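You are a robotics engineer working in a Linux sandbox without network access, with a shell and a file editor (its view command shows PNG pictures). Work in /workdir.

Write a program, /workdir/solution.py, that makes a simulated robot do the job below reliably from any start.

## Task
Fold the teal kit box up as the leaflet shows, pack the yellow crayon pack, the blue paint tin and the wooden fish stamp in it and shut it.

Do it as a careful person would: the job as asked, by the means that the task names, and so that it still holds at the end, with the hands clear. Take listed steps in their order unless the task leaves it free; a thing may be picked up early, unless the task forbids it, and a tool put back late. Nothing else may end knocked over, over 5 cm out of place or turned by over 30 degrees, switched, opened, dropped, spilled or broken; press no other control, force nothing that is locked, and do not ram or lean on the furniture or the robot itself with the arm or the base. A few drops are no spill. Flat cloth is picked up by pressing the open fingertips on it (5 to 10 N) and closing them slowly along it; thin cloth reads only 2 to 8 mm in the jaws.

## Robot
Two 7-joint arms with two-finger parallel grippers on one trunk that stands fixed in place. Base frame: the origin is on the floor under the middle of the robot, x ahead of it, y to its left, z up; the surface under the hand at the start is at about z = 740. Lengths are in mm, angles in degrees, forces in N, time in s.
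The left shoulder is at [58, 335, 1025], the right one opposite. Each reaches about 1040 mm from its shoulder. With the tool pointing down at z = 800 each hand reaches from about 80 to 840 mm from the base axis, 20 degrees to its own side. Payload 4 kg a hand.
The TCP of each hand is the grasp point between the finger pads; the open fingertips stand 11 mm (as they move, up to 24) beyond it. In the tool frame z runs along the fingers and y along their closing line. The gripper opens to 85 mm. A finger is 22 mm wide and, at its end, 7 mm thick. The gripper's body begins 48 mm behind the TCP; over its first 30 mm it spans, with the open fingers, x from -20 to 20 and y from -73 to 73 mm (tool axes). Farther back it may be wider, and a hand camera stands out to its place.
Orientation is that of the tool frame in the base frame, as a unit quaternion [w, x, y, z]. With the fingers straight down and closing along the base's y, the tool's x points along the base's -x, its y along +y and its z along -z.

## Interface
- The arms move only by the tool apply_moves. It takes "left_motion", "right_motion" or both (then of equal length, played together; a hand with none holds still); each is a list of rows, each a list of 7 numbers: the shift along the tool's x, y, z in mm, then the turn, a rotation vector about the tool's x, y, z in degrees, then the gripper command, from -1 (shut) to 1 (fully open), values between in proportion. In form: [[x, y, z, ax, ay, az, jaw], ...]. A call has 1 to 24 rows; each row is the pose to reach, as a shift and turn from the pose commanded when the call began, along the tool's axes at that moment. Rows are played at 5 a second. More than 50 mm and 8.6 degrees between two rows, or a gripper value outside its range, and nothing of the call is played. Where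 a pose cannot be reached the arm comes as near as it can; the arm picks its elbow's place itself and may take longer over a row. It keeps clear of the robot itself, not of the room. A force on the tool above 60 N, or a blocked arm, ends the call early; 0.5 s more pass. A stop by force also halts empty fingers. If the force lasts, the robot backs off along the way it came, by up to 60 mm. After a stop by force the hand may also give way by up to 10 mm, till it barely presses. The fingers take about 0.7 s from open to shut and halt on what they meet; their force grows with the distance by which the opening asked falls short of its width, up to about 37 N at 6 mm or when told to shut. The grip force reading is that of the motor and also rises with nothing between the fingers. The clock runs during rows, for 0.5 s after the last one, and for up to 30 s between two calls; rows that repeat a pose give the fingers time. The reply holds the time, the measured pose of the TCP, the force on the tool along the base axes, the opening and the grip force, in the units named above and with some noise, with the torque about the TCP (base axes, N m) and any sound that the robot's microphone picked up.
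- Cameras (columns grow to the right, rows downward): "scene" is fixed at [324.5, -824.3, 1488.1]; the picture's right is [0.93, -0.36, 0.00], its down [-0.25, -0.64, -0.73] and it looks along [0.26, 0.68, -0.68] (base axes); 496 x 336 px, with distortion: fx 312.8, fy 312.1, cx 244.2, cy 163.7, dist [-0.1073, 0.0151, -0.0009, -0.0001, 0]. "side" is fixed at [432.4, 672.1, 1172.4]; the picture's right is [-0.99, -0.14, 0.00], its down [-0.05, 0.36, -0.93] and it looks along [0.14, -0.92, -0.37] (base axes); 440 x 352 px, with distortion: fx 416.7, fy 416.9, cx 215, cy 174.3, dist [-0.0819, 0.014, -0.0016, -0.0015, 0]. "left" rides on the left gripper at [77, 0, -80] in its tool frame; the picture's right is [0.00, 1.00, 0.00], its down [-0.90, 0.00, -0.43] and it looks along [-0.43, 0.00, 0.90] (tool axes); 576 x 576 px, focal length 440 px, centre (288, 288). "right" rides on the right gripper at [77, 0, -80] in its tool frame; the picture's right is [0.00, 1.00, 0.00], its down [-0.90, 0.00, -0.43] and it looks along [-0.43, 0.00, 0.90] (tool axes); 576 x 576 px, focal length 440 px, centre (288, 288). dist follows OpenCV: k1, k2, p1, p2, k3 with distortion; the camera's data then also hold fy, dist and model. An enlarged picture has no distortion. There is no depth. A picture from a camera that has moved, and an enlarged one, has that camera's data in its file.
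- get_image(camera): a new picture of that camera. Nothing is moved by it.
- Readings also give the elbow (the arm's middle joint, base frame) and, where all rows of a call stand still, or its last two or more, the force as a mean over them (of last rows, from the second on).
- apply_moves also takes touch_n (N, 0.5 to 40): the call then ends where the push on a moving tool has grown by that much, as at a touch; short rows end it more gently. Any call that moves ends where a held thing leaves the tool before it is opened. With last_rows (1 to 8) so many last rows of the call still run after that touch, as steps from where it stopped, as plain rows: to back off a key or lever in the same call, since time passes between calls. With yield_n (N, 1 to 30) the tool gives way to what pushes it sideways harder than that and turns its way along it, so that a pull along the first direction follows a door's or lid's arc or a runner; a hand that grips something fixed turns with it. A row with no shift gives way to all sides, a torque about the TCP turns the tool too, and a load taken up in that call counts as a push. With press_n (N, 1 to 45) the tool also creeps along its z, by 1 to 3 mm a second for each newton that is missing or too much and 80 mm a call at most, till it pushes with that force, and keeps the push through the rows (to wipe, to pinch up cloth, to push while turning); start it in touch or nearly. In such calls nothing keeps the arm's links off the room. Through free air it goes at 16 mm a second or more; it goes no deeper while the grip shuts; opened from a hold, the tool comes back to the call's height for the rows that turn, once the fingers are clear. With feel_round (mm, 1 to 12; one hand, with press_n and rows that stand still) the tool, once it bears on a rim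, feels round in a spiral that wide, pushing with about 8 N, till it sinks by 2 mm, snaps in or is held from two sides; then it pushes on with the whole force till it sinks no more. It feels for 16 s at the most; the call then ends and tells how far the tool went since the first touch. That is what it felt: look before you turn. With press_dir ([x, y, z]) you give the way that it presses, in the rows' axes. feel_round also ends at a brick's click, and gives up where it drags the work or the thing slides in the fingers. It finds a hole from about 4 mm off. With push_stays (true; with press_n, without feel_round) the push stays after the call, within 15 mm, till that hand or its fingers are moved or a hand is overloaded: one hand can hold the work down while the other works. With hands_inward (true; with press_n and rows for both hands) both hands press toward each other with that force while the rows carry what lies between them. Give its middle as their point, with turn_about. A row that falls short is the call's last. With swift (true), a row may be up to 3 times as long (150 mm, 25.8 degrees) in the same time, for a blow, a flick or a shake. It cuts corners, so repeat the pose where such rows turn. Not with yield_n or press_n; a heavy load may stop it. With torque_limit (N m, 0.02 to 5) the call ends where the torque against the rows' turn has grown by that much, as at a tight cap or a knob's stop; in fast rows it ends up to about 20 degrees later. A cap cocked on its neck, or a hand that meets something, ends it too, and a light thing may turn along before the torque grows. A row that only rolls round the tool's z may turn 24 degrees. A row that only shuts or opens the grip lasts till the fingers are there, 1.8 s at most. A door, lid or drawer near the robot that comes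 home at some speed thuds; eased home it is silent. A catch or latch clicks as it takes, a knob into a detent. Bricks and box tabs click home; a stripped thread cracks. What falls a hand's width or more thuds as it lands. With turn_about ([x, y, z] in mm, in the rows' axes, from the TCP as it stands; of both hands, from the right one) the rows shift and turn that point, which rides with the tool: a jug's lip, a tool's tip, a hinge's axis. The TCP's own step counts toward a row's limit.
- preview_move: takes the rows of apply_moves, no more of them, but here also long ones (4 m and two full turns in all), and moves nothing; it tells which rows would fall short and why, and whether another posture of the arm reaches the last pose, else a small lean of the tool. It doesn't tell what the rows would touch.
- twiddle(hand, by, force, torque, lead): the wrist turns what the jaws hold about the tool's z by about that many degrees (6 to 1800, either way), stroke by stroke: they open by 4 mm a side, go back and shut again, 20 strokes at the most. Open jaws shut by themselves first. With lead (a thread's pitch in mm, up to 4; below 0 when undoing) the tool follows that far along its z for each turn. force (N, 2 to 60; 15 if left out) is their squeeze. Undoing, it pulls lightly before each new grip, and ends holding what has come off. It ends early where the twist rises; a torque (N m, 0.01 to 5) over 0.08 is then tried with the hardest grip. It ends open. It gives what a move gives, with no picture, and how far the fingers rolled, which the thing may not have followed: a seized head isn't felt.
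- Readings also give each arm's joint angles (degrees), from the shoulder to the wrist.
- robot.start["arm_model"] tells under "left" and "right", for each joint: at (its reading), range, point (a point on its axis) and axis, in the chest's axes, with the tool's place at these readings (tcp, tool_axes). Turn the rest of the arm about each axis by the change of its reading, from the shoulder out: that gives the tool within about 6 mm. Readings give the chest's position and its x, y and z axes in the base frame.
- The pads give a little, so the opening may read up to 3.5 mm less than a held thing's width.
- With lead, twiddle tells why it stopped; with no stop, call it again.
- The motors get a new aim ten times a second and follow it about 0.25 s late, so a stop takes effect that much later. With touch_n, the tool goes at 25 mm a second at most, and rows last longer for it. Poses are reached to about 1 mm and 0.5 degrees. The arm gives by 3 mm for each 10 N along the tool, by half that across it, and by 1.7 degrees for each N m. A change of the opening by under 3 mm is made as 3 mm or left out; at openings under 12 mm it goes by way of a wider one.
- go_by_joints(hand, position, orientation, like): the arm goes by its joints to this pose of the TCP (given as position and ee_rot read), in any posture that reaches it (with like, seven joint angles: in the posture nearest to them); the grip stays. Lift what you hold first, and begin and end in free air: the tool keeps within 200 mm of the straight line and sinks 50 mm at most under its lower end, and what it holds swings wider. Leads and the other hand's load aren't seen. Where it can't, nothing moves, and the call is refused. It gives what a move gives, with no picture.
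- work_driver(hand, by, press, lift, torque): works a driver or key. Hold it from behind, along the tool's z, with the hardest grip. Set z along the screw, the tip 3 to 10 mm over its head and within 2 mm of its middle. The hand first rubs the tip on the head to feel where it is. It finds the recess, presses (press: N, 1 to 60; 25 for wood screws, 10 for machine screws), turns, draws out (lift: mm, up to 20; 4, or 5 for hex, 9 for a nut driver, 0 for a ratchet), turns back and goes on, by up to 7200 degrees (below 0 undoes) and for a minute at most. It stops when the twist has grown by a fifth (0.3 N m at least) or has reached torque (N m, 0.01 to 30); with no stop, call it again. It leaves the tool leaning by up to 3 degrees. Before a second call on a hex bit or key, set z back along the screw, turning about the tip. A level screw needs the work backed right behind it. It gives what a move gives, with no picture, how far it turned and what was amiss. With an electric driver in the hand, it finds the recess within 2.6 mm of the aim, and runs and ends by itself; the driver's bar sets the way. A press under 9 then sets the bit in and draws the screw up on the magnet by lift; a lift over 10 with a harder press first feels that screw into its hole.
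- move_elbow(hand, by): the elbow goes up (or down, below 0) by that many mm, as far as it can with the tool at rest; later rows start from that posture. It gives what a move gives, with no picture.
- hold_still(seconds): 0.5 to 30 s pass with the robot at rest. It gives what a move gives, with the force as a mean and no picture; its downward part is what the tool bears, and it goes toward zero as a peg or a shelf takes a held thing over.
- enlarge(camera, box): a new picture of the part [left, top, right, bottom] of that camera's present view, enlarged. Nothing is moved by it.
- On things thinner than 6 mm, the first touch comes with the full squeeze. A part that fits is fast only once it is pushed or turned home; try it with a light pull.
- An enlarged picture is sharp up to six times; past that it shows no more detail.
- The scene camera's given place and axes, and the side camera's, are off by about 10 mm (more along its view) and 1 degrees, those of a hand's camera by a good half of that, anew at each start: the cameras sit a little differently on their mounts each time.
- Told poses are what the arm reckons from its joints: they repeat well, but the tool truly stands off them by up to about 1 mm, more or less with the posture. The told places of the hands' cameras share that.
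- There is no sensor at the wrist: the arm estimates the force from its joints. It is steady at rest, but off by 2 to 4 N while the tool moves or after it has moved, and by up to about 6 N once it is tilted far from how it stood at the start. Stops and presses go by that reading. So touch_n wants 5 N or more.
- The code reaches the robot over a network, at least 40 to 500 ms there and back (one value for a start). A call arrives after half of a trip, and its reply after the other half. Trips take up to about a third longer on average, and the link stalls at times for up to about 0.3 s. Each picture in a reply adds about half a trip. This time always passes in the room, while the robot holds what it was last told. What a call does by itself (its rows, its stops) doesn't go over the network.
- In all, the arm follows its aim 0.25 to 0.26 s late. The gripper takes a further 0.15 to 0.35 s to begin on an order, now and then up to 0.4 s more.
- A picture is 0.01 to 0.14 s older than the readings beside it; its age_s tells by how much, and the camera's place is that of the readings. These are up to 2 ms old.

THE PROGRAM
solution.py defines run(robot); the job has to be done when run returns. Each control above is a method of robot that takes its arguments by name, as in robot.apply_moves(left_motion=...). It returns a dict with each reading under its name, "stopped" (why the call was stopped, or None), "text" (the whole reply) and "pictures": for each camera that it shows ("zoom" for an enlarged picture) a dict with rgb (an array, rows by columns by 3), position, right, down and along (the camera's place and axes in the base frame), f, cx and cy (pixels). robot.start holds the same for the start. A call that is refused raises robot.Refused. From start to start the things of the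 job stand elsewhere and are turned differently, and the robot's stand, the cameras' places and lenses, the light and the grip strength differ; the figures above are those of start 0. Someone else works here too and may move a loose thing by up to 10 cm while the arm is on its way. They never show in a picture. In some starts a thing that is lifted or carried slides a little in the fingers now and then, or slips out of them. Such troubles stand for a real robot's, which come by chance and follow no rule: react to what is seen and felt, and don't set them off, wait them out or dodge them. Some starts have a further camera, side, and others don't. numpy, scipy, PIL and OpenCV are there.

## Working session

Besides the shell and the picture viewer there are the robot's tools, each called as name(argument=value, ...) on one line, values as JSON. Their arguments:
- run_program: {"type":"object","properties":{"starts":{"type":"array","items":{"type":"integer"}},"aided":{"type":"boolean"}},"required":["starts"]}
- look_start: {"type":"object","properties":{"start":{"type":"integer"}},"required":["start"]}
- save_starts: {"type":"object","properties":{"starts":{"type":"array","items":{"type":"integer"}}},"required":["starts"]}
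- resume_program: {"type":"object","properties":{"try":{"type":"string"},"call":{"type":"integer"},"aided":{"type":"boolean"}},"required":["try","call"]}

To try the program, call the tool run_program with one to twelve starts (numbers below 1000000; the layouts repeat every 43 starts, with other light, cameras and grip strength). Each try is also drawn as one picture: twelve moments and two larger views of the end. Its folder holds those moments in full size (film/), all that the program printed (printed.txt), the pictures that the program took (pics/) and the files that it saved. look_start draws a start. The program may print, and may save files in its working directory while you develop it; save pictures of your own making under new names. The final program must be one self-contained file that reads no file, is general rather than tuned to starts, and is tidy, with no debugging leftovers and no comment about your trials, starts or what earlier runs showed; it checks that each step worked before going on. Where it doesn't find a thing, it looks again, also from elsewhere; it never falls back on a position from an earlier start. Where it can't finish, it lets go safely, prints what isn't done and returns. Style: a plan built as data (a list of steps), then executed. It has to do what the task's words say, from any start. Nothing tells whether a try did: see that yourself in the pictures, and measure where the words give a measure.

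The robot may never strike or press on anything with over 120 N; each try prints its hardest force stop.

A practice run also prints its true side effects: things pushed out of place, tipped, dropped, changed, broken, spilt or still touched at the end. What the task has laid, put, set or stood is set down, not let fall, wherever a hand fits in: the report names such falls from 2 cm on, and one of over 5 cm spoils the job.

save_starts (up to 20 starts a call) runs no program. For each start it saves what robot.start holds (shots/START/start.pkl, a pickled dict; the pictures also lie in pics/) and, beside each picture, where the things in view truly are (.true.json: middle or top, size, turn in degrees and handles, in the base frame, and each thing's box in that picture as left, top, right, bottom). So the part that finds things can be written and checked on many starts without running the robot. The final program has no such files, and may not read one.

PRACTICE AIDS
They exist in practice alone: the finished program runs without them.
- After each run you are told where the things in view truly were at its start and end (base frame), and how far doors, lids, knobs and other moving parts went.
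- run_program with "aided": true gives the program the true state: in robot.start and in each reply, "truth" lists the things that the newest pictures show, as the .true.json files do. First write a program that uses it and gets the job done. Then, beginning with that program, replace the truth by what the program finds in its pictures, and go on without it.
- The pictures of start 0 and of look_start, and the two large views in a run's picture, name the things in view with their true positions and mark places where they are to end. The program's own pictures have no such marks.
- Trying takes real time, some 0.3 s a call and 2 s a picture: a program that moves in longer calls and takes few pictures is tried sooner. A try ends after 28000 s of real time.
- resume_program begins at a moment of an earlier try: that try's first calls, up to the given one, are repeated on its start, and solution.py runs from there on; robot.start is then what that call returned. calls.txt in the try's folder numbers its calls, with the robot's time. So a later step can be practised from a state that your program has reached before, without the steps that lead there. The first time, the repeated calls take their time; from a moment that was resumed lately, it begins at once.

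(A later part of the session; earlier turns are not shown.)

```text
truly, at the end (base frame, mm): teal kit box middle [568.0, -108.0, 741.0], turned -180.0 degrees; yellow crayon pack middle [542.0, -86.0, 752.0], turned 180.0 degrees; teal kit box inside top [568.0, -110.0, 743.0], turned -180.0 degrees; blue paint tin middle [573.0, -161.0, 752.0], turned -179.0 degrees; wooden fish stamp middle [623.0, -87.0, 753.0], turned -92.0 degrees; teal kit box wall top middle [568.0, -15.0, 795.0], turned to 80.3 degrees (shut 90.0, open 0.0); teal kit box lid middle [568.0, -116.0, 793.0], turned to 93.5 degrees (shut 90.0, open 0.0); teal kit box inner wall middle [568.0, -19.0, 770.0], turned to 98.8 degrees (shut 90.0, open 0.0); teal kit box lid flap middle [568.0, -23.0, 769.0], turned to 86.4 degrees (shut 90.0, open 0.0); teal kit box front wall middle [568.0, -12.0, 768.0], turned to 89.6 degrees (shut 90.0, open 0.0); teal kit box left front ear middle [630.0, -15.0, 768.0], turned to 89.6 degrees (shut 90.0, open 0.0); teal kit box right front ear middle [505.0, -15.0, 768.0], turned to 89.6 degrees (shut 90.0, open 0.0); teal kit box left lid wing middle [654.0, -112.0, 772.0], turned to 91.6 degrees (shut 90.0, open 0.0); teal kit box right lid wing middle [481.0, -112.0, 772.0], turned to 90.0 degrees (shut 90.0, open 0.0); teal kit box left side middle [659.0, -108.0, 768.0], turned to 89.6 degrees (shut 90.0, open 0.0); teal kit box right side middle [476.0, -109.0, 768.0], turned to 90.0 degrees (shut 90.0, open 0.0)
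truly, parts that move: teal kit box right back ear turns from 90 (shut) to 0 (open) degrees: 0 at the start, -68.1 to 160.6 on the way, 92.4 at the end; teal kit box back wall turns from 90 (shut) to 0 (open) degrees: -0 at the start, -0.1 to 90.5 on the way, 87.3 at the end; teal kit box right side turns from 90 (shut) to 0 (open) degrees: -0 at the start, -0 to 157.9 on the way, 90 at the end; teal kit box right lid wing turns from 90 (shut) to 0 (open) degrees: 0 at the start, -0.2 to 162.9 on the way, 90 at the end; teal kit box lid turns from 90 (shut) to 0 (open) degrees: 0 at the start, -4.9 to 93.5 on the way, 93.5 at the end; teal kit box left back ear turns from 90 (shut) to 0 (open) degrees: 0 at the start, -34.5 to 160.3 on the way, 91.8 at the end; teal kit box left side turns from 90 (shut) to 0 (open) degrees: 0 at the start, 0 to 148.6 on the way, 89.6 at the end; teal kit box right front ear turns from 90 (shut) to 0 (open) degrees: -0 at the start, -68.2 to 160.4 on the way, 89.6 at the end
pack the paint tin: the move was stopped: stopped in row 11 (left hand): the held thing left the tool; the commanded pose is now the measured one
The box is folded, packed and shut.

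start 8616: the program ran to its end; ended at 970 s after 399 calls; force stops 0; side effects: none; picture: runs/080_start8616/film.png
truly, at the start (base frame, mm): teal kit box middle [613.0, -187.0, 741.0], turned -171.0 degrees; yellow crayon pack middle [611.0, 172.0, 757.0], turned -98.0 degrees; teal kit box inside top [613.0, -189.0, 743.0], turned -171.0 degrees; blue paint tin middle [527.0, 183.0, 757.0], turned -98.0 degrees; wooden fish stamp middle [445.0, 194.0, 758.0], turned -98.0 degrees; teal kit box right side middle [496.0, -206.0, 741.0], turned to 0.0 degrees (shut 90.0, open 0.0); teal kit box right front ear middle [477.0, -85.0, 741.0], turned to -0.0 degrees (shut 90.0, open 0.0); teal kit box front wall middle [593.0, -66.0, 741.0], turned to -0.0 degrees (shut 90.0, open 0.0); teal kit box wall top middle [589.0, -36.0, 741.0], turned to -0.0 degrees (shut 90.0, open 0.0); teal kit box right back ear middle [516.0, -327.0, 741.0], turned to 0.0 degrees (shut 90.0, open 0.0); teal kit box inner wall middle [584.0, -7.0, 741.0], turned to -0.0 degrees (shut 90.0, open 0.0); teal kit box back wall middle [632.0, -309.0, 741.0], turned to -0.0 degrees (shut 90.0, open 0.0); teal kit box left side middle [730.0, -169.0, 741.0], turned to 0.0 degrees (shut 90.0, open 0.0); teal kit box left front ear middle [710.0, -48.0, 741.0], turned to -0.0 degrees (shut 90.0, open 0.0); teal kit box left back ear middle [749.0, -290.0, 741.0], turned to 0.0 degrees (shut 90.0, open 0.0); goods board middle [527.0, 183.0, 744.0], turned -98.0 degrees
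truly, at the end (base frame, mm): teal kit box middle [497.0, -96.0, 741.0], turned -179.0 degrees; yellow crayon pack middle [471.0, -71.0, 752.0], turned -180.0 degrees; teal kit box inside top [497.0, -97.0, 743.0], turned -179.0 degrees; blue paint tin middle [500.0, -146.0, 752.0], turned -180.0 degrees; wooden fish stamp middle [552.0, -72.0, 753.0], turned -90.0 degrees; teal kit box wall top middle [496.0, -2.0, 795.0], turned to 82.2 degrees (shut 90.0, open 0.0); teal kit box lid middle [497.0, -103.0, 794.0], turned to 92.6 degrees (shut 90.0, open 0.0); teal kit box lid flap middle [496.0, -10.0, 771.0], turned to 87.2 degrees (shut 90.0, open 0.0); teal kit box inner wall middle [496.0, -6.0, 769.0], turned to 96.9 degrees (shut 90.0, open 0.0); teal kit box front wall middle [496.0, 1.0, 768.0], turned to 89.5 degrees (shut 90.0, open 0.0); goods board middle [527.0, 183.0, 744.0], turned -97.0 degrees; teal kit box left front ear middle [558.0, -2.0, 768.0], turned to 89.6 degrees (shut 90.0, open 0.0); teal kit box right front ear middle [434.0, -3.0, 768.0], turned to 89.6 degrees (shut 90.0, open 0.0); teal kit box left lid wing middle [583.0, -98.0, 773.0], turned to 92.9 degrees (shut 90.0, open 0.0); teal kit box right lid wing middle [410.0, -100.0, 773.0], turned to 89.9 degrees (shut 90.0, open 0.0); teal kit box left side middle [589.0, -95.0, 768.0], turned to 89.6 degrees (shut 90.0, open 0.0)
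truly, parts that move: teal kit box right side turns from 90 (shut) to 0 (open) degrees: 0 at the start, 0 to 158.1 on the way, 90 at the end; teal kit box right front ear turns from 90 (shut) to 0 (open) degrees: -0 at the start, -69 to 160.4 on the way, 89.6 at the end; teal kit box front wall turns from 90 (shut) to 0 (open) degrees: -0 at the start, -0 to 90.5 on the way, 89.5 at the end; teal kit box wall top turns from 90 (shut) to 0 (open) degrees: -0 at the start, -0 to 97.8 on the way, 82.2 at the end; teal kit box right back ear turns from 90 (shut) to 0 (open) degrees: 0 at the start, -69 to 162.2 on the way, 92.7 at the end; teal kit box inner wall turns from 90 (shut) to 0 (open) degrees: -0 at the start, -0 to 110 on the way, 96.9 at the end; teal kit box back wall turns from 90 (shut) to 0 (open) degrees: -0 at the start, -0.1 to 90.5 on the way, 87.6 at the end; teal kit box left side turns from 90 (shut) to 0 (open) degrees: 0 at the start, 0 to 154.9 on the way, 89.6 at the end
pack the fish stamp: the move was stopped: stopped in row 1 (left hand): the held thing left the tool; the commanded pose is now the measured one
The box is folded, packed and shut.

start 8617: the program ran to its end; ended at 843 s after 351 calls; force stops 0; side effects: none; picture: runs/080_start8617/film.png
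truly, at the start (base frame, mm): teal kit box middle [530.0, -95.0, 741.0], turned -168.0 degrees; yellow crayon pack middle [611.0, 230.0, 757.0], turned -86.0 degrees; teal kit box inside top [531.0, -96.0, 743.0], turned -168.0 degrees; blue paint tin middle [526.0, 225.0, 757.0], turned -86.0 degrees; wooden fish stamp middle [443.0, 220.0, 758.0], turned -86.0 degrees; teal kit box back wall middle [555.0, -215.0, 741.0], turned to -0.0 degrees (shut 90.0, open 0.0); teal kit box right back ear middle [439.0, -238.0, 741.0], turned to 0.0 degrees (shut 90.0, open 0.0); teal kit box right side middle [414.0, -118.0, 741.0], turned to 0.0 degrees (shut 90.0, open 0.0); teal kit box left back ear middle [670.0, -191.0, 741.0], turned to 0.0 degrees (shut 90.0, open 0.0); teal kit box left side middle [646.0, -71.0, 741.0], turned to 0.0 degrees (shut 90.0, open 0.0); teal kit box lid middle [579.0, -331.0, 741.0], turned to 0.0 degrees (shut 90.0, open 0.0); teal kit box front wall middle [506.0, 26.0, 741.0], turned to -0.0 degrees (shut 90.0, open 0.0); teal kit box right lid wing middle [474.0, -356.0, 741.0], turned to 0.0 degrees (shut 90.0, open 0.0); teal kit box right front ear middle [390.0, 2.0, 741.0], turned to -0.0 degrees (shut 90.0, open 0.0); teal kit box left lid wing middle [685.0, -313.0, 741.0], turned to 0.0 degrees (shut 90.0, open 0.0); teal kit box wall top middle [500.0, 56.0, 741.0], turned to -0.0 degrees (shut 90.0, open 0.0)
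truly, at the end (base frame, mm): teal kit box middle [488.0, -107.0, 741.0], turned 180.0 degrees; yellow crayon pack middle [462.0, -81.0, 752.0], turned 180.0 degrees; teal kit box inside top [488.0, -109.0, 743.0], turned 180.0 degrees; blue paint tin middle [490.0, -158.0, 752.0], turned 179.0 degrees; wooden fish stamp middle [541.0, -83.0, 753.0], turned -90.0 degrees; teal kit box wall top middle [489.0, -14.0, 795.0], turned to 81.4 degrees (shut 90.0, open 0.0); teal kit box lid middle [488.0, -114.0, 794.0], turned to 92.4 degrees (shut 90.0, open 0.0); teal kit box lid flap middle [489.0, -22.0, 772.0], turned to 87.3 degrees (shut 90.0, open 0.0); teal kit box inner wall middle [489.0, -17.0, 769.0], turned to 97.7 degrees (shut 90.0, open 0.0); teal kit box front wall middle [489.0, -10.0, 768.0], turned to 89.5 degrees (shut 90.0, open 0.0); goods board middle [526.0, 225.0, 744.0], turned -86.0 degrees; teal kit box left front ear middle [551.0, -14.0, 768.0], turned to 89.6 degrees (shut 90.0, open 0.0); teal kit box right front ear middle [427.0, -13.0, 768.0], turned to 89.6 degrees (shut 90.0, open 0.0); teal kit box right lid wing middle [401.0, -110.0, 773.0], turned to 89.3 degrees (shut 90.0, open 0.0); teal kit box left lid wing middle [574.0, -111.0, 773.0], turned to 91.7 degrees (shut 90.0, open 0.0); teal kit box right side middle [397.0, -106.0, 768.0], turned to 90.2 degrees (shut 90.0, open 0.0)
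truly, parts that move: teal kit box back wall turns from 90 (shut) to 0 (open) degrees: -0 at the start, -0.1 to 90.5 on the way, 88.9 at the end; teal kit box right back ear turns from 90 (shut) to 0 (open) degrees: 0 at the start, -70.6 to 160.6 on the way, 92.2 at the end; teal kit box right side turns from 90 (shut) to 0 (open) degrees: 0 at the start, 0 to 158.6 on the way, 90.2 at the end; teal kit box left back ear turns from 90 (shut) to 0 (open) degrees: 0 at the start, -49.9 to 159.4 on the way, 91.3 at the end; teal kit box left side turns from 90 (shut) to 0 (open) degrees: 0 at the start, 0 to 152.6 on the way, 89.5 at the end; teal kit box lid turns from 90 (shut) to 0 (open) degrees: 0 at the start, -4.1 to 92.4 on the way, 92.4 at the end; teal kit box front wall turns from 90 (shut) to 0 (open) degrees: -0 at the start, -0 to 90.6 on the way, 89.5 at the end; teal kit box right lid wing turns from 90 (shut) to 0 (open) degrees: 0 at the start, 0 to 161.1 on the way, 89.3 at the end
The box is folded, packed and shut.

start 8618: the program ran to its end; ended at 883 s after 363 calls; force stops 0; side effects: none; picture: runs/080_start8618/film.png
truly, at the start (base frame, mm): teal kit box middle [636.0, -200.0, 741.0], turned -179.0 degrees; yellow crayon pack middle [662.0, 119.0, 757.0], turned -79.0 degrees; teal kit box inside top [636.0, -201.0, 743.0], turned -179.0 degrees; blue paint tin middle [578.0, 103.0, 757.0], turned -79.0 degrees; wooden fish stamp middle [497.0, 87.0, 758.0], turned -79.0 degrees; teal kit box right side middle [518.0, -203.0, 741.0], turned to 0.0 degrees (shut 90.0, open 0.0); teal kit box right back ear middle [521.0, -325.0, 741.0], turned to 0.0 degrees (shut 90.0, open 0.0); goods board middle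 [578.0, 103.0, 744.0], turned -79.0 degrees; teal kit box right front ear middle [515.0, -80.0, 741.0], turned to -0.0 degrees (shut 90.0, open 0.0); teal kit box back wall middle [639.0, -323.0, 741.0], turned to -0.0 degrees (shut 90.0, open 0.0); teal kit box front wall middle [633.0, -77.0, 741.0], turned to -0.0 degrees (shut 90.0, open 0.0); teal kit box wall top middle [632.0, -47.0, 741.0], turned to -0.0 degrees (shut 90.0, open 0.0); teal kit box right lid wing middle [534.0, -447.0, 741.0], turned to 0.0 degrees (shut 90.0, open 0.0); teal kit box inner wall middle [632.0, -17.0, 741.0], turned to -0.0 degrees (shut 90.0, open 0.0); teal kit box left side middle [754.0, -197.0, 741.0], turned to 0.0 degrees (shut 90.0, open 0.0); teal kit box lid middle [642.0, -441.0, 741.0], turned to 0.0 degrees (shut 90.0, open 0.0)
truly, at the end (base frame, mm): teal kit box middle [527.0, -113.0, 741.0], turned -180.0 degrees; yellow crayon pack middle [503.0, -90.0, 752.0], turned 180.0 degrees; teal kit box inside top [527.0, -115.0, 743.0], turned -180.0 degrees; blue paint tin middle [533.0, -165.0, 752.0], turned -179.0 degrees; wooden fish stamp middle [583.0, -90.0, 753.0], turned -89.0 degrees; teal kit box wall top middle [527.0, -19.0, 795.0], turned to 81.4 degrees (shut 90.0, open 0.0); teal kit box lid middle [528.0, -120.0, 794.0], turned to 92.7 degrees (shut 90.0, open 0.0); teal kit box lid flap middle [527.0, -28.0, 771.0], turned to 87.1 degrees (shut 90.0, open 0.0); teal kit box inner wall middle [527.0, -23.0, 769.0], turned to 97.7 degrees (shut 90.0, open 0.0); teal kit box front wall middle [527.0, -16.0, 768.0], turned to 89.5 degrees (shut 90.0, open 0.0); teal kit box left front ear middle [589.0, -19.0, 768.0], turned to 89.6 degrees (shut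 90.0, open 0.0); teal kit box right front ear middle [465.0, -20.0, 768.0], turned to 89.6 degrees (shut 90.0, open 0.0); teal kit box left lid wing middle [613.0, -116.0, 773.0], turned to 92.9 degrees (shut 90.0, open 0.0); teal kit box right lid wing middle [440.0, -117.0, 773.0], turned to 89.9 degrees (shut 90.0, open 0.0); teal kit box left side middle [619.0, -112.0, 768.0], turned to 89.6 degrees (shut 90.0, open 0.0); teal kit box right side middle [436.0, -114.0, 768.0], turned to 90.0 degrees (shut 90.0, open 0.0)
truly, parts that move: teal kit box right side turns from 90 (shut) to 0 (open) degrees: 0 at the start, 0 to 158.2 on the way, 90 at the end; teal kit box right back ear turns from 90 (shut) to 0 (open) degrees: 0 at the start, -69.1 to 159.5 on the way, 91.7 at the end; teal kit box right front ear turns from 90 (shut) to 0 (open) degrees: -0 at the start, -69.1 to 162.5 on the way, 89.6 at the end; teal kit box back wall turns from 90 (shut) to 0 (open) degrees: -0 at the start, -0.1 to 90.5 on the way, 88.1 at the end; teal kit box front wall turns from 90 (shut) to 0 (open) degrees: -0 at the start, -0 to 90.6 on the way, 89.5 at the end; teal kit box wall top turns from 90 (shut) to 0 (open) degrees: -0 at the start, -0 to 97.8 on the way, 81.4 at the end; teal kit box right lid wing turns from 90 (shut) to 0 (open) degrees: 0 at the start, 0 to 162.9 on the way, 89.9 at the end; teal kit box inner wall turns from 90 (shut) to 0 (open) degrees: -0 at the start, -0 to 105.5 on the way, 97.7 at the end
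The box is folded, packed and shut.

start 8619: the program ran to its end; ended at 930 s after 357 calls; force stops 0; side effects: none; picture: runs/080_start8619/film.png
truly, at the start (base frame, mm): teal kit box middle [487.0, -127.0, 741.0], turned 180.0 degrees; yellow crayon pack middle [623.0, 176.0, 757.0], turned -88.0 degrees; teal kit box inside top [487.0, -129.0, 743.0], turned 180.0 degrees; blue paint tin middle [538.0, 173.0, 757.0], turned -88.0 degrees; wooden fish stamp middle [455.0, 170.0, 758.0], turned -88.0 degrees; goods board middle [538.0, 173.0, 744.0], turned -88.0 degrees; teal kit box back wall middle [486.0, -251.0, 741.0], turned to -0.0 degrees (shut 90.0, open 0.0); teal kit box inner wall middle [487.0, 55.0, 741.0], turned to -0.0 degrees (shut 90.0, open 0.0); teal kit box left back ear middle [604.0, -250.0, 741.0], turned to 0.0 degrees (shut 90.0, open 0.0); teal kit box wall top middle [487.0, 26.0, 741.0], turned to -0.0 degrees (shut 90.0, open 0.0); teal kit box left side middle [605.0, -128.0, 741.0], turned to 0.0 degrees (shut 90.0, open 0.0); teal kit box right back ear middle [368.0, -249.0, 741.0], turned to 0.0 degrees (shut 90.0, open 0.0); teal kit box right side middle [368.0, -127.0, 741.0], turned to -0.0 degrees (shut 90.0, open 0.0); teal kit box lid middle [485.0, -369.0, 741.0], turned to 0.0 degrees (shut 90.0, open 0.0); teal kit box front wall middle [487.0, -4.0, 741.0], turned to -0.0 degrees (shut 90.0, open 0.0); teal kit box left lid wing middle [593.0, -373.0, 741.0], turned to 0.0 degrees (shut 90.0, open 0.0)
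truly, at the end (base frame, mm): teal kit box middle [496.0, -97.0, 741.0], turned 179.0 degrees; yellow crayon pack middle [466.0, -73.0, 752.0], turned 179.0 degrees; teal kit box inside top [496.0, -99.0, 743.0], turned 179.0 degrees; blue paint tin middle [496.0, -148.0, 752.0], turned 178.0 degrees; wooden fish stamp middle [548.0, -76.0, 753.0], turned -91.0 degrees; teal kit box wall top middle [497.0, -4.0, 795.0], turned to 80.8 degrees (shut 90.0, open 0.0); teal kit box lid middle [496.0, -104.0, 794.0], turned to 92.7 degrees (shut 90.0, open 0.0); teal kit box lid flap middle [497.0, -12.0, 771.0], turned to 87.1 degrees (shut 90.0, open 0.0); teal kit box inner wall middle [497.0, -8.0, 769.0], turned to 98.4 degrees (shut 90.0, open 0.0); teal kit box front wall middle [497.0, -1.0, 768.0], turned to 89.5 degrees (shut 90.0, open 0.0); goods board middle [538.0, 173.0, 744.0], turned -88.0 degrees; teal kit box right front ear middle [435.0, -3.0, 768.0], turned to 89.6 degrees (shut 90.0, open 0.0); teal kit box left front ear middle [560.0, -5.0, 768.0], turned to 89.6 degrees (shut 90.0, open 0.0); teal kit box right lid wing middle [409.0, -100.0, 773.0], turned to 89.4 degrees (shut 90.0, open 0.0); teal kit box left lid wing middle [582.0, -102.0, 773.0], turned to 92.7 degrees (shut 90.0, open 0.0); teal kit box right side middle [405.0, -96.0, 768.0], turned to 90.3 degrees (shut 90.0, open 0.0)
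truly, parts that move: teal kit box back wall turns from 90 (shut) to 0 (open) degrees: -0 at the start, -0.4 to 90.5 on the way, 88.6 at the end; teal kit box inner wall turns from 90 (shut) to 0 (open) degrees: -0 at the start, -0.2 to 105.1 on the way, 98.4 at the end; teal kit box left back ear turns from 90 (shut) to 0 (open) degrees: 0 at the start, -54.2 to 158 on the way, 90.4 at the end; teal kit box wall top turns from 90 (shut) to 0 (open) degrees: -0 at the start, -0 to 97.9 on the way, 80.8 at the end; teal kit box left side turns from 90 (shut) to 0 (open) degrees: 0 at the start, 0 to 153.8 on the way, 89.5 at the end; teal kit box right back ear turns from 90 (shut) to 0 (open) degrees: 0 at the start, -69.7 to 162.5 on the way, 93.1 at the end; teal kit box right side turns from 90 (shut) to 0 (open) degrees: -0 at the start, -0 to 158.3 on the way, 90.3 at the end; teal kit box lid turns from 90 (shut) to 0 (open) degrees: 0 at the start, -1.3 to 92.7 on the way, 92.7 at the end
The box is folded, packed and shut.

start 8620: the program ran to its end; ended at 912 s after 361 calls; force stops 0; side effects: none; picture: runs/080_start8620/film.png
truly, at the start (base frame, mm): teal kit box middle [644.0, -91.0, 741.0], turned -180.0 degrees; yellow crayon pack middle [729.0, 226.0, 757.0], turned -90.0 degrees; teal kit box inside top [644.0, -93.0, 743.0], turned -180.0 degrees; blue paint tin middle [644.0, 226.0, 757.0], turned -90.0 degrees; wooden fish stamp middle [561.0, 226.0, 758.0], turned -90.0 degrees; goods board middle [644.0, 226.0, 744.0], turned -90.0 degrees; teal kit box right front ear middle [526.0, 32.0, 741.0], turned to -0.0 degrees (shut 90.0, open 0.0); teal kit box inner wall middle [644.0, 92.0, 741.0], turned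 to -0.0 degrees (shut 90.0, open 0.0); teal kit box wall top middle [644.0, 62.0, 741.0], turned to -0.0 degrees (shut 90.0, open 0.0); teal kit box right back ear middle [526.0, -213.0, 741.0], turned to 0.0 degrees (shut 90.0, open 0.0); teal kit box right side middle [526.0, -91.0, 741.0], turned to 0.0 degrees (shut 90.0, open 0.0); teal kit box front wall middle [644.0, 32.0, 741.0], turned to -0.0 degrees (shut 90.0, open 0.0); teal kit box right lid wing middle [536.0, -336.0, 741.0], turned to 0.0 degrees (shut 90.0, open 0.0); teal kit box back wall middle [644.0, -214.0, 741.0], turned to -0.0 degrees (shut 90.0, open 0.0); teal kit box lid middle [644.0, -332.0, 741.0], turned to 0.0 degrees (shut 90.0, open 0.0); teal kit box left front ear middle [762.0, 32.0, 741.0], turned to -0.0 degrees (shut 90.0, open 0.0)
truly, at the end (base frame, mm): teal kit box middle [566.0, -109.0, 741.0], turned 179.0 degrees; yellow crayon pack middle [538.0, -83.0, 752.0], turned 178.0 degrees; teal kit box inside top [566.0, -111.0, 743.0], turned 179.0 degrees; blue paint tin middle [566.0, -159.0, 752.0], turned 178.0 degrees; wooden fish stamp middle [620.0, -86.0, 753.0], turned -92.0 degrees; teal kit box wall top middle [568.0, -15.0, 795.0], turned to 81.4 degrees (shut 90.0, open 0.0); teal kit box lid middle [566.0, -116.0, 794.0], turned to 92.3 degrees (shut 90.0, open 0.0); teal kit box lid flap middle [568.0, -24.0, 772.0], turned to 87.5 degrees (shut 90.0, open 0.0); teal kit box inner wall middle [568.0, -19.0, 769.0], turned to 97.7 degrees (shut 90.0, open 0.0); teal kit box front wall middle [568.0, -12.0, 768.0], turned to 89.5 degrees (shut 90.0, open 0.0); teal kit box right front ear middle [506.0, -14.0, 768.0], turned to 89.6 degrees (shut 90.0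, open 0.0); teal kit box left front ear middle [630.0, -17.0, 768.0], turned to 89.6 degrees (shut 90.0, open 0.0); teal kit box right lid wing middle [479.0, -111.0, 773.0], turned to 89.4 degrees (shut 90.0, open 0.0); teal kit box left lid wing middle [652.0, -114.0, 773.0], turned to 92.3 degrees (shut 90.0, open 0.0); teal kit box right side middle [475.0, -107.0, 768.0], turned to 90.2 degrees (shut 90.0, open 0.0); teal kit box left side middle [658.0, -111.0, 768.0], turned to 89.6 degrees (shut 90.0, open 0.0)
truly, parts that move: teal kit box right front ear turns from 90 (shut) to 0 (open) degrees: -0 at the start, -68.5 to 160.2 on the way, 89.6 at the end; teal kit box inner wall turns from 90 (shut) to 0 (open) degrees: -0 at the start, -0.3 to 104.9 on the way, 97.7 at the end; teal kit box wall top turns from 90 (shut) to 0 (open) degrees: -0 at the start, -0 to 97.8 on the way, 81.4 at the end; teal kit box right back ear turns from 90 (shut) to 0 (open) degrees: 0 at the start, -68.5 to 161.6 on the way, 93.2 at the end; teal kit box right side turns from 90 (shut) to 0 (open) degrees: 0 at the start, 0 to 158 on the way, 90.2 at the end; teal kit box front wall turns from 90 (shut) to 0 (open) degrees: -0 at the start, -0 to 90.6 on the way, 89.5 at the end; teal kit box right lid wing turns from 90 (shut) to 0 (open) degrees: 0 at the start, -0.1 to 162.7 on the way, 89.4 at the end; teal kit box back wall turns from 90 (shut) to 0 (open) degrees: -0 at the start, -0.1 to 90.5 on the way, 88.5 at the end
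The box is folded, packed and shut.

start 8621: the program ran to its end; ended at 846 s after 356 calls; force stops 0; side effects: none; picture: runs/080_start8621/film.png
truly, at the start (base frame, mm): teal kit box middle [617.0, -91.0, 741.0], turned 175.0 degrees; yellow crayon pack middle [693.0, 244.0, 757.0], turned -89.0 degrees; teal kit box inside top [617.0, -92.0, 743.0], turned 175.0 degrees; blue paint tin middle [608.0, 242.0, 757.0], turned -89.0 degrees; wooden fish stamp middle [525.0, 241.0, 758.0], turned -89.0 degrees; teal kit box right back ear middle [489.0, -203.0, 741.0], turned to 0.0 degrees (shut 90.0, open 0.0); teal kit box right side middle [499.0, -81.0, 741.0], turned to 0.0 degrees (shut 90.0, open 0.0); teal kit box back wall middle [607.0, -213.0, 741.0], turned to -0.0 degrees (shut 90.0, open 0.0); teal kit box right lid wing middle [489.0, -325.0, 741.0], turned to 0.0 degrees (shut 90.0, open 0.0); goods board middle [608.0, 242.0, 744.0], turned -89.0 degrees; teal kit box right front ear middle [510.0, 42.0, 741.0], turned to -0.0 degrees (shut 90.0, open 0.0); teal kit box lid middle [597.0, -331.0, 741.0], turned to 0.0 degrees (shut 90.0, open 0.0); teal kit box front wall middle [627.0, 32.0, 741.0], turned to -0.0 degrees (shut 90.0, open 0.0); teal kit box left back ear middle [724.0, -223.0, 741.0], turned to 0.0 degrees (shut 90.0, open 0.0); teal kit box left side middle [735.0, -100.0, 741.0], turned to 0.0 degrees (shut 90.0, open 0.0); teal kit box wall top middle [630.0, 62.0, 741.0], turned to -0.0 degrees (shut 90.0, open 0.0)
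truly, at the end (base frame, mm): teal kit box middle [522.0, -105.0, 741.0], turned 179.0 degrees; yellow crayon pack middle [497.0, -80.0, 752.0], turned 179.0 degrees; teal kit box inside top [522.0, -107.0, 743.0], turned 179.0 degrees; blue paint tin middle [524.0, -156.0, 752.0], turned 178.0 degrees; wooden fish stamp middle [579.0, -83.0, 753.0], turned -90.0 degrees; teal kit box wall top middle [523.0, -12.0, 795.0], turned to 80.2 degrees (shut 90.0, open 0.0); teal kit box lid middle [522.0, -112.0, 794.0], turned to 92.3 degrees (shut 90.0, open 0.0); teal kit box lid flap middle [523.0, -20.0, 772.0], turned to 87.5 degrees (shut 90.0, open 0.0); teal kit box inner wall middle [523.0, -16.0, 770.0], turned to 99.0 degrees (shut 90.0, open 0.0); teal kit box front wall middle [524.0, -9.0, 768.0], turned to 89.6 degrees (shut 90.0, open 0.0); teal kit box right front ear middle [461.0, -11.0, 768.0], turned to 89.6 degrees (shut 90.0, open 0.0); teal kit box left front ear middle [586.0, -13.0, 768.0], turned to 89.6 degrees (shut 90.0, open 0.0); teal kit box left lid wing middle [609.0, -110.0, 773.0], turned to 92.1 degrees (shut 90.0, open 0.0); teal kit box right lid wing middle [435.0, -108.0, 773.0], turned to 89.1 degrees (shut 90.0, open 0.0); teal kit box right side middle [431.0, -104.0, 768.0], turned to 89.6 degrees (shut 90.0, open 0.0); teal kit box left side middle [614.0, -106.0, 768.0], turned to 89.5 degrees (shut 90.0, open 0.0)
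truly, parts that move: teal kit box right back ear turns from 90 (shut) to 0 (open) degrees: 0 at the start, -67.5 to 160 on the way, 91.5 at the end; teal kit box right side turns from 90 (shut) to 0 (open) degrees: 0 at the start, 0 to 157.7 on the way, 89.6 at the end; teal kit box back wall turns from 90 (shut) to 0 (open) degrees: -0 at the start, -0.1 to 90.5 on the way, 89.7 at the end; teal kit box right lid wing turns from 90 (shut) to 0 (open) degrees: 0 at the start, 0 to 162.6 on the way, 89.1 at the end; teal kit box right front ear turns from 90 (shut) to 0 (open) degrees: -0 at the start, -67.5 to 161.5 on the way, 89.6 at the end; teal kit box lid turns from 90 (shut) to 0 (open) degrees: 0 at the start, -2.1 to 92.3 on the way, 92.3 at the end; teal kit box front wall turns from 90 (shut) to 0 (open) degrees: -0 at the start, -0 to 90.6 on the way, 89.6 at the end; teal kit box left back ear turns from 90 (shut) to 0 (open) degrees: 0 at the start, -50.8 to 159.8 on the way, 92.4 at the end
The box is folded, packed and shut.
```

View /workdir/runs/080_start8601/film.png

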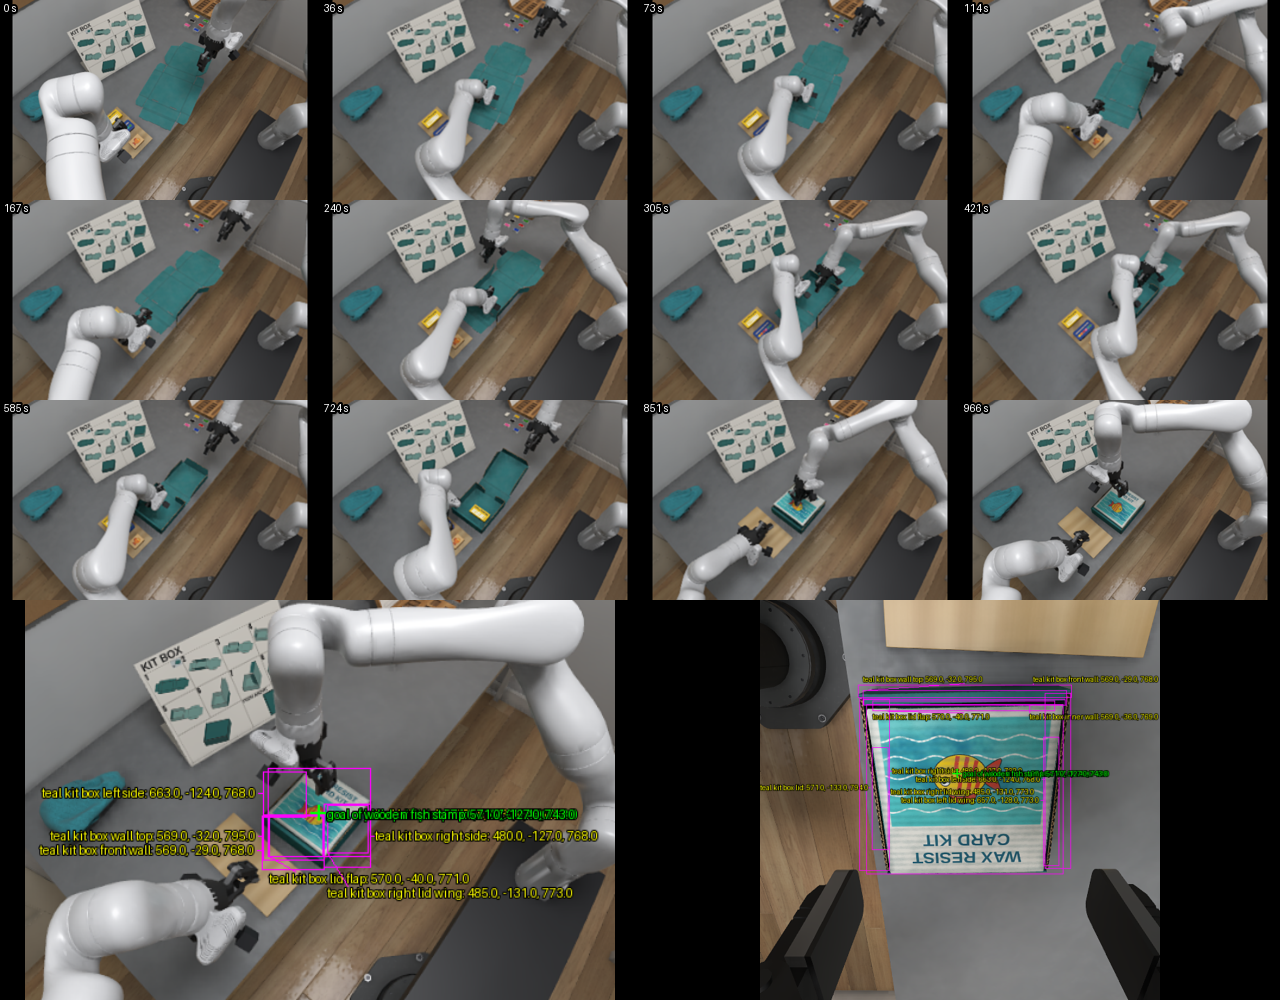

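View /workdir/runs/080_start8615/film.png

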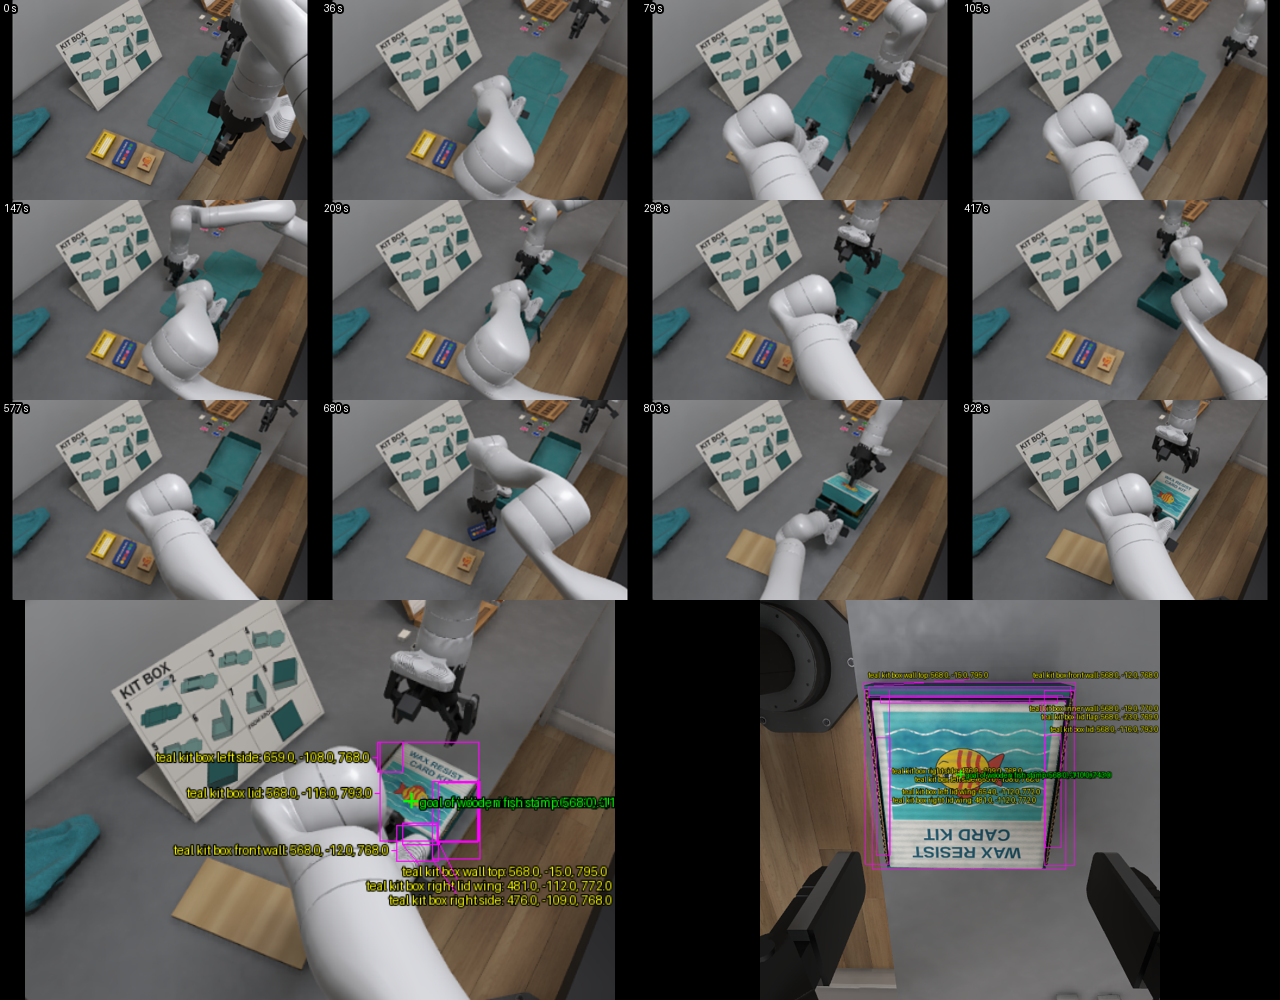

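```bash
cd /workdir; cp solution.py dev/solution_080.py; ls runs/080_start8601 runs/080_start8601/film; grep -n -i "left the tool\|passed its limit" runs/080_start86*/calls.txt | cut -c1-260
```

```text
runs/080_start8601:
calls.txt
film
film.png
pics
printed.txt
solution.py

runs/080_start8601/film:
00_0s.png
01_36s.png
02_73s.png
03_114s.png
04_167s.png
05_240s.png
06_305s.png
07_421s.png
08_585s.png
09_724s.png
10_851s.png
11_966s.png
```

run_program(starts=[8622,8623,8624,8625,8626,8630,8640,8606,8613,8638,8642,8608], aided=false)

```text
start 8622: the program ran to its end; ended at 879 s after 355 calls; force stops 0; side effects: none; picture: runs/081_start8622/film.png
truly, at the start (base frame, mm): teal kit box middle [602.0, -109.0, 741.0], turned 148.0 degrees; yellow crayon pack middle [680.0, 230.0, 757.0], turned -82.0 degrees; teal kit box inside top [601.0, -110.0, 743.0], turned 148.0 degrees; blue paint tin middle [596.0, 217.0, 757.0], turned -82.0 degrees; wooden fish stamp middle [513.0, 205.0, 758.0], turned -82.0 degrees; teal kit box back wall middle [536.0, -213.0, 741.0], turned to -0.0 degrees (shut 90.0, open 0.0); teal kit box right back ear middle [436.0, -149.0, 741.0], turned to 0.0 degrees (shut 90.0, open 0.0); teal kit box right side middle [502.0, -45.0, 741.0], turned to 0.0 degrees (shut 90.0, open 0.0); goods board middle [596.0, 217.0, 744.0], turned -82.0 degrees; teal kit box lid middle [473.0, -312.0, 741.0], turned to -0.0 degrees (shut 90.0, open 0.0); teal kit box left back ear middle [636.0, -275.0, 741.0], turned to 0.0 degrees (shut 90.0, open 0.0); teal kit box right lid wing middle [379.0, -258.0, 741.0], turned to 0.0 degrees (shut 90.0, open 0.0); teal kit box left side middle [701.0, -172.0, 741.0], turned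 to -0.0 degrees (shut 90.0, open 0.0); teal kit box left lid wing middle [562.0, -373.0, 741.0], turned to 0.0 degrees (shut 90.0, open 0.0); teal kit box front wall middle [667.0, -4.0, 741.0], turned to -0.0 degrees (shut 90.0, open 0.0); teal kit box right front ear middle [567.0, 58.0, 741.0], turned to -0.0 degrees (shut 90.0, open 0.0)
truly, at the end (base frame, mm): teal kit box middle [522.0, -108.0, 741.0], turned 179.0 degrees; yellow crayon pack middle [495.0, -84.0, 752.0], turned 178.0 degrees; teal kit box inside top [522.0, -109.0, 743.0], turned 179.0 degrees; blue paint tin middle [522.0, -158.0, 752.0], turned 177.0 degrees; wooden fish stamp middle [576.0, -86.0, 753.0], turned -91.0 degrees; teal kit box wall top middle [524.0, -14.0, 795.0], turned to 81.2 degrees (shut 90.0, open 0.0); teal kit box lid middle [522.0, -115.0, 794.0], turned to 92.6 degrees (shut 90.0, open 0.0); teal kit box lid flap middle [524.0, -22.0, 771.0], turned to 87.3 degrees (shut 90.0, open 0.0); teal kit box inner wall middle [524.0, -18.0, 769.0], turned to 97.9 degrees (shut 90.0, open 0.0); teal kit box front wall middle [524.0, -11.0, 768.0], turned to 89.5 degrees (shut 90.0, open 0.0); teal kit box right front ear middle [462.0, -13.0, 768.0], turned to 89.6 degrees (shut 90.0, open 0.0); teal kit box left front ear middle [587.0, -16.0, 768.0], turned to 89.6 degrees (shut 90.0, open 0.0); teal kit box right lid wing middle [435.0, -109.0, 773.0], turned to 89.5 degrees (shut 90.0, open 0.0); teal kit box left lid wing middle [608.0, -113.0, 773.0], turned to 93.1 degrees (shut 90.0, open 0.0); teal kit box right side middle [431.0, -106.0, 768.0], turned to 89.6 degrees (shut 90.0, open 0.0); goods board middle [596.0, 217.0, 744.0], turned -82.0 degrees
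truly, parts that move: teal kit box back wall turns from 90 (shut) to 0 (open) degrees: -0 at the start, -0.1 to 90.5 on the way, 90.2 at the end; teal kit box right back ear turns from 90 (shut) to 0 (open) degrees: 0 at the start, -65.2 to 160.5 on the way, 92.9 at the end; teal kit box right side turns from 90 (shut) to 0 (open) degrees: 0 at the start, 0 to 157 on the way, 89.6 at the end; teal kit box lid turns from 90 (shut) to 0 (open) degrees: -0 at the start, -6.8 to 92.6 on the way, 92.6 at the end; teal kit box left back ear turns from 90 (shut) to 0 (open) degrees: 0 at the start, -38.1 to 158.9 on the way, 91.1 at the end; teal kit box right lid wing turns from 90 (shut) to 0 (open) degrees: 0 at the start, -0.1 to 163 on the way, 89.5 at the end; teal kit box left side turns from 90 (shut) to 0 (open) degrees: -0 at the start, -0 to 149.5 on the way, 89.5 at the end; teal kit box left lid wing turns from 90 (shut) to 0 (open) degrees: 0 at the start, 0 to 161.6 on the way, 93.1 at the end
The box is folded, packed and shut.

start 8623: the program ran to its end; ended at 868 s after 353 calls; force stops 0; side effects: none; picture: runs/081_start8623/film.png
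truly, at the start (base frame, mm): teal kit box middle [552.0, -100.0, 741.0], turned 173.0 degrees; yellow crayon pack middle [619.0, 197.0, 757.0], turned -93.0 degrees; teal kit box inside top [552.0, -102.0, 743.0], turned 173.0 degrees; blue paint tin middle [534.0, 201.0, 757.0], turned -93.0 degrees; wooden fish stamp middle [451.0, 206.0, 758.0], turned -93.0 degrees; goods board middle [534.0, 201.0, 744.0], turned -93.0 degrees; teal kit box right side middle [434.0, -87.0, 741.0], turned to 0.0 degrees (shut 90.0, open 0.0); teal kit box right back ear middle [421.0, -208.0, 741.0], turned to 0.0 degrees (shut 90.0, open 0.0); teal kit box back wall middle [538.0, -223.0, 741.0], turned to -0.0 degrees (shut 90.0, open 0.0); teal kit box inner wall middle [573.0, 81.0, 741.0], turned to -0.0 degrees (shut 90.0, open 0.0); teal kit box right front ear middle [449.0, 35.0, 741.0], turned to -0.0 degrees (shut 90.0, open 0.0); teal kit box right lid wing middle [417.0, -331.0, 741.0], turned to 0.0 degrees (shut 90.0, open 0.0); teal kit box wall top middle [569.0, 52.0, 741.0], turned to -0.0 degrees (shut 90.0, open 0.0); teal kit box lid middle [524.0, -340.0, 741.0], turned to 0.0 degrees (shut 90.0, open 0.0); teal kit box front wall middle [566.0, 22.0, 741.0], turned to -0.0 degrees (shut 90.0, open 0.0); teal kit box left side middle [669.0, -114.0, 741.0], turned to 0.0 degrees (shut 90.0, open 0.0)
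truly, at the end (base frame, mm): teal kit box middle [495.0, -109.0, 741.0], turned 179.0 degrees; yellow crayon pack middle [465.0, -84.0, 752.0], turned 178.0 degrees; teal kit box inside top [494.0, -111.0, 743.0], turned 179.0 degrees; blue paint tin middle [491.0, -159.0, 752.0], turned 178.0 degrees; wooden fish stamp middle [546.0, -87.0, 753.0], turned -91.0 degrees; teal kit box wall top middle [496.0, -16.0, 795.0], turned to 81.1 degrees (shut 90.0, open 0.0); teal kit box lid middle [494.0, -116.0, 794.0], turned to 92.6 degrees (shut 90.0, open 0.0); teal kit box lid flap middle [496.0, -24.0, 771.0], turned to 87.2 degrees (shut 90.0, open 0.0); teal kit box inner wall middle [496.0, -20.0, 769.0], turned to 98.0 degrees (shut 90.0, open 0.0); teal kit box front wall middle [496.0, -13.0, 768.0], turned to 89.5 degrees (shut 90.0, open 0.0); goods board middle [534.0, 202.0, 744.0], turned -93.0 degrees; teal kit box right front ear middle [433.0, -15.0, 768.0], turned to 89.6 degrees (shut 90.0, open 0.0); teal kit box left front ear middle [558.0, -17.0, 768.0], turned to 89.6 degrees (shut 90.0, open 0.0); teal kit box right lid wing middle [407.0, -112.0, 773.0], turned to 89.7 degrees (shut 90.0, open 0.0); teal kit box left lid wing middle [581.0, -114.0, 773.0], turned to 92.5 degrees (shut 90.0, open 0.0); teal kit box right side middle [403.0, -108.0, 768.0], turned to 89.8 degrees (shut 90.0, open 0.0)
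truly, parts that move: teal kit box right side turns from 90 (shut) to 0 (open) degrees: 0 at the start, 0 to 158.1 on the way, 89.8 at the end; teal kit box right back ear turns from 90 (shut) to 0 (open) degrees: 0 at the start, -69 to 163.1 on the way, 93.6 at the end; teal kit box back wall turns from 90 (shut) to 0 (open) degrees: -0 at the start, -0.1 to 90.5 on the way, 88.9 at the end; teal kit box inner wall turns from 90 (shut) to 0 (open) degrees: -0 at the start, -0 to 105.7 on the way, 98 at the end; teal kit box right front ear turns from 90 (shut) to 0 (open) degrees: -0 at the start, -69 to 161 on the way, 89.6 at the end; teal kit box right lid wing turns from 90 (shut) to 0 (open) degrees: 0 at the start, 0 to 161.5 on the way, 89.7 at the end; teal kit box wall top turns from 90 (shut) to 0 (open) degrees: -0 at the start, -0 to 97.9 on the way, 81.1 at the end; teal kit box lid turns from 90 (shut) to 0 (open) degrees: 0 at the start, -4.6 to 92.6 on the way, 92.6 at the end
The box is folded, packed and shut.

start 8624: the program ran to its end; ended at 933 s after 368 calls; force stops 0; side effects: none; picture: runs/081_start8624/film.png
truly, at the start (base frame, mm): teal kit box middle [643.0, -196.0, 741.0], turned -165.0 degrees; yellow crayon pack middle [719.0, 127.0, 757.0], turned -88.0 degrees; teal kit box inside top [643.0, -197.0, 743.0], turned -165.0 degrees; blue paint tin middle [634.0, 124.0, 757.0], turned -88.0 degrees; wooden fish stamp middle [552.0, 120.0, 758.0], turned -88.0 degrees; teal kit box right side middle [529.0, -226.0, 741.0], turned to 0.0 degrees (shut 90.0, open 0.0); teal kit box right front ear middle [498.0, -107.0, 741.0], turned to -0.0 degrees (shut 90.0, open 0.0); teal kit box right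 back ear middle [560.0, -344.0, 741.0], turned to 0.0 degrees (shut 90.0, open 0.0); goods board middle [634.0, 124.0, 744.0], turned -88.0 degrees; teal kit box front wall middle [612.0, -77.0, 741.0], turned to -0.0 degrees (shut 90.0, open 0.0); teal kit box wall top middle [604.0, -48.0, 741.0], turned to -0.0 degrees (shut 90.0, open 0.0); teal kit box back wall middle [674.0, -315.0, 741.0], turned to -0.0 degrees (shut 90.0, open 0.0); teal kit box inner wall middle [597.0, -19.0, 741.0], turned to -0.0 degrees (shut 90.0, open 0.0); teal kit box left side middle [757.0, -166.0, 741.0], turned to 0.0 degrees (shut 90.0, open 0.0); teal kit box right lid wing middle [601.0, -460.0, 741.0], turned to 0.0 degrees (shut 90.0, open 0.0); teal kit box left front ear middle [726.0, -47.0, 741.0], turned to -0.0 degrees (shut 90.0, open 0.0)
truly, at the end (base frame, mm): teal kit box middle [573.0, -94.0, 741.0], turned -180.0 degrees; yellow crayon pack middle [548.0, -71.0, 752.0], turned 179.0 degrees; teal kit box inside top [573.0, -96.0, 743.0], turned -180.0 degrees; blue paint tin middle [578.0, -147.0, 752.0], turned 180.0 degrees; wooden fish stamp middle [628.0, -71.0, 753.0], turned -90.0 degrees; teal kit box wall top middle [572.0, 0.0, 795.0], turned to 81.9 degrees (shut 90.0, open 0.0); teal kit box lid middle [573.0, -101.0, 793.0], turned to 93.4 degrees (shut 90.0, open 0.0); teal kit box lid flap middle [572.0, -9.0, 769.0], turned to 86.4 degrees (shut 90.0, open 0.0); teal kit box inner wall middle [572.0, -4.0, 769.0], turned to 97.3 degrees (shut 90.0, open 0.0); teal kit box front wall middle [572.0, 3.0, 768.0], turned to 89.5 degrees (shut 90.0, open 0.0); teal kit box left front ear middle [635.0, 0.0, 768.0], turned to 89.6 degrees (shut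 90.0, open 0.0); teal kit box right front ear middle [510.0, -1.0, 768.0], turned to 89.6 degrees (shut 90.0, open 0.0); teal kit box left lid wing middle [659.0, -97.0, 772.0], turned to 92.7 degrees (shut 90.0, open 0.0); teal kit box right lid wing middle [486.0, -98.0, 772.0], turned to 90.3 degrees (shut 90.0, open 0.0); teal kit box left side middle [665.0, -93.0, 768.0], turned to 89.6 degrees (shut 90.0, open 0.0); teal kit box right side middle [481.0, -94.0, 768.0], turned to 90.0 degrees (shut 90.0, open 0.0)
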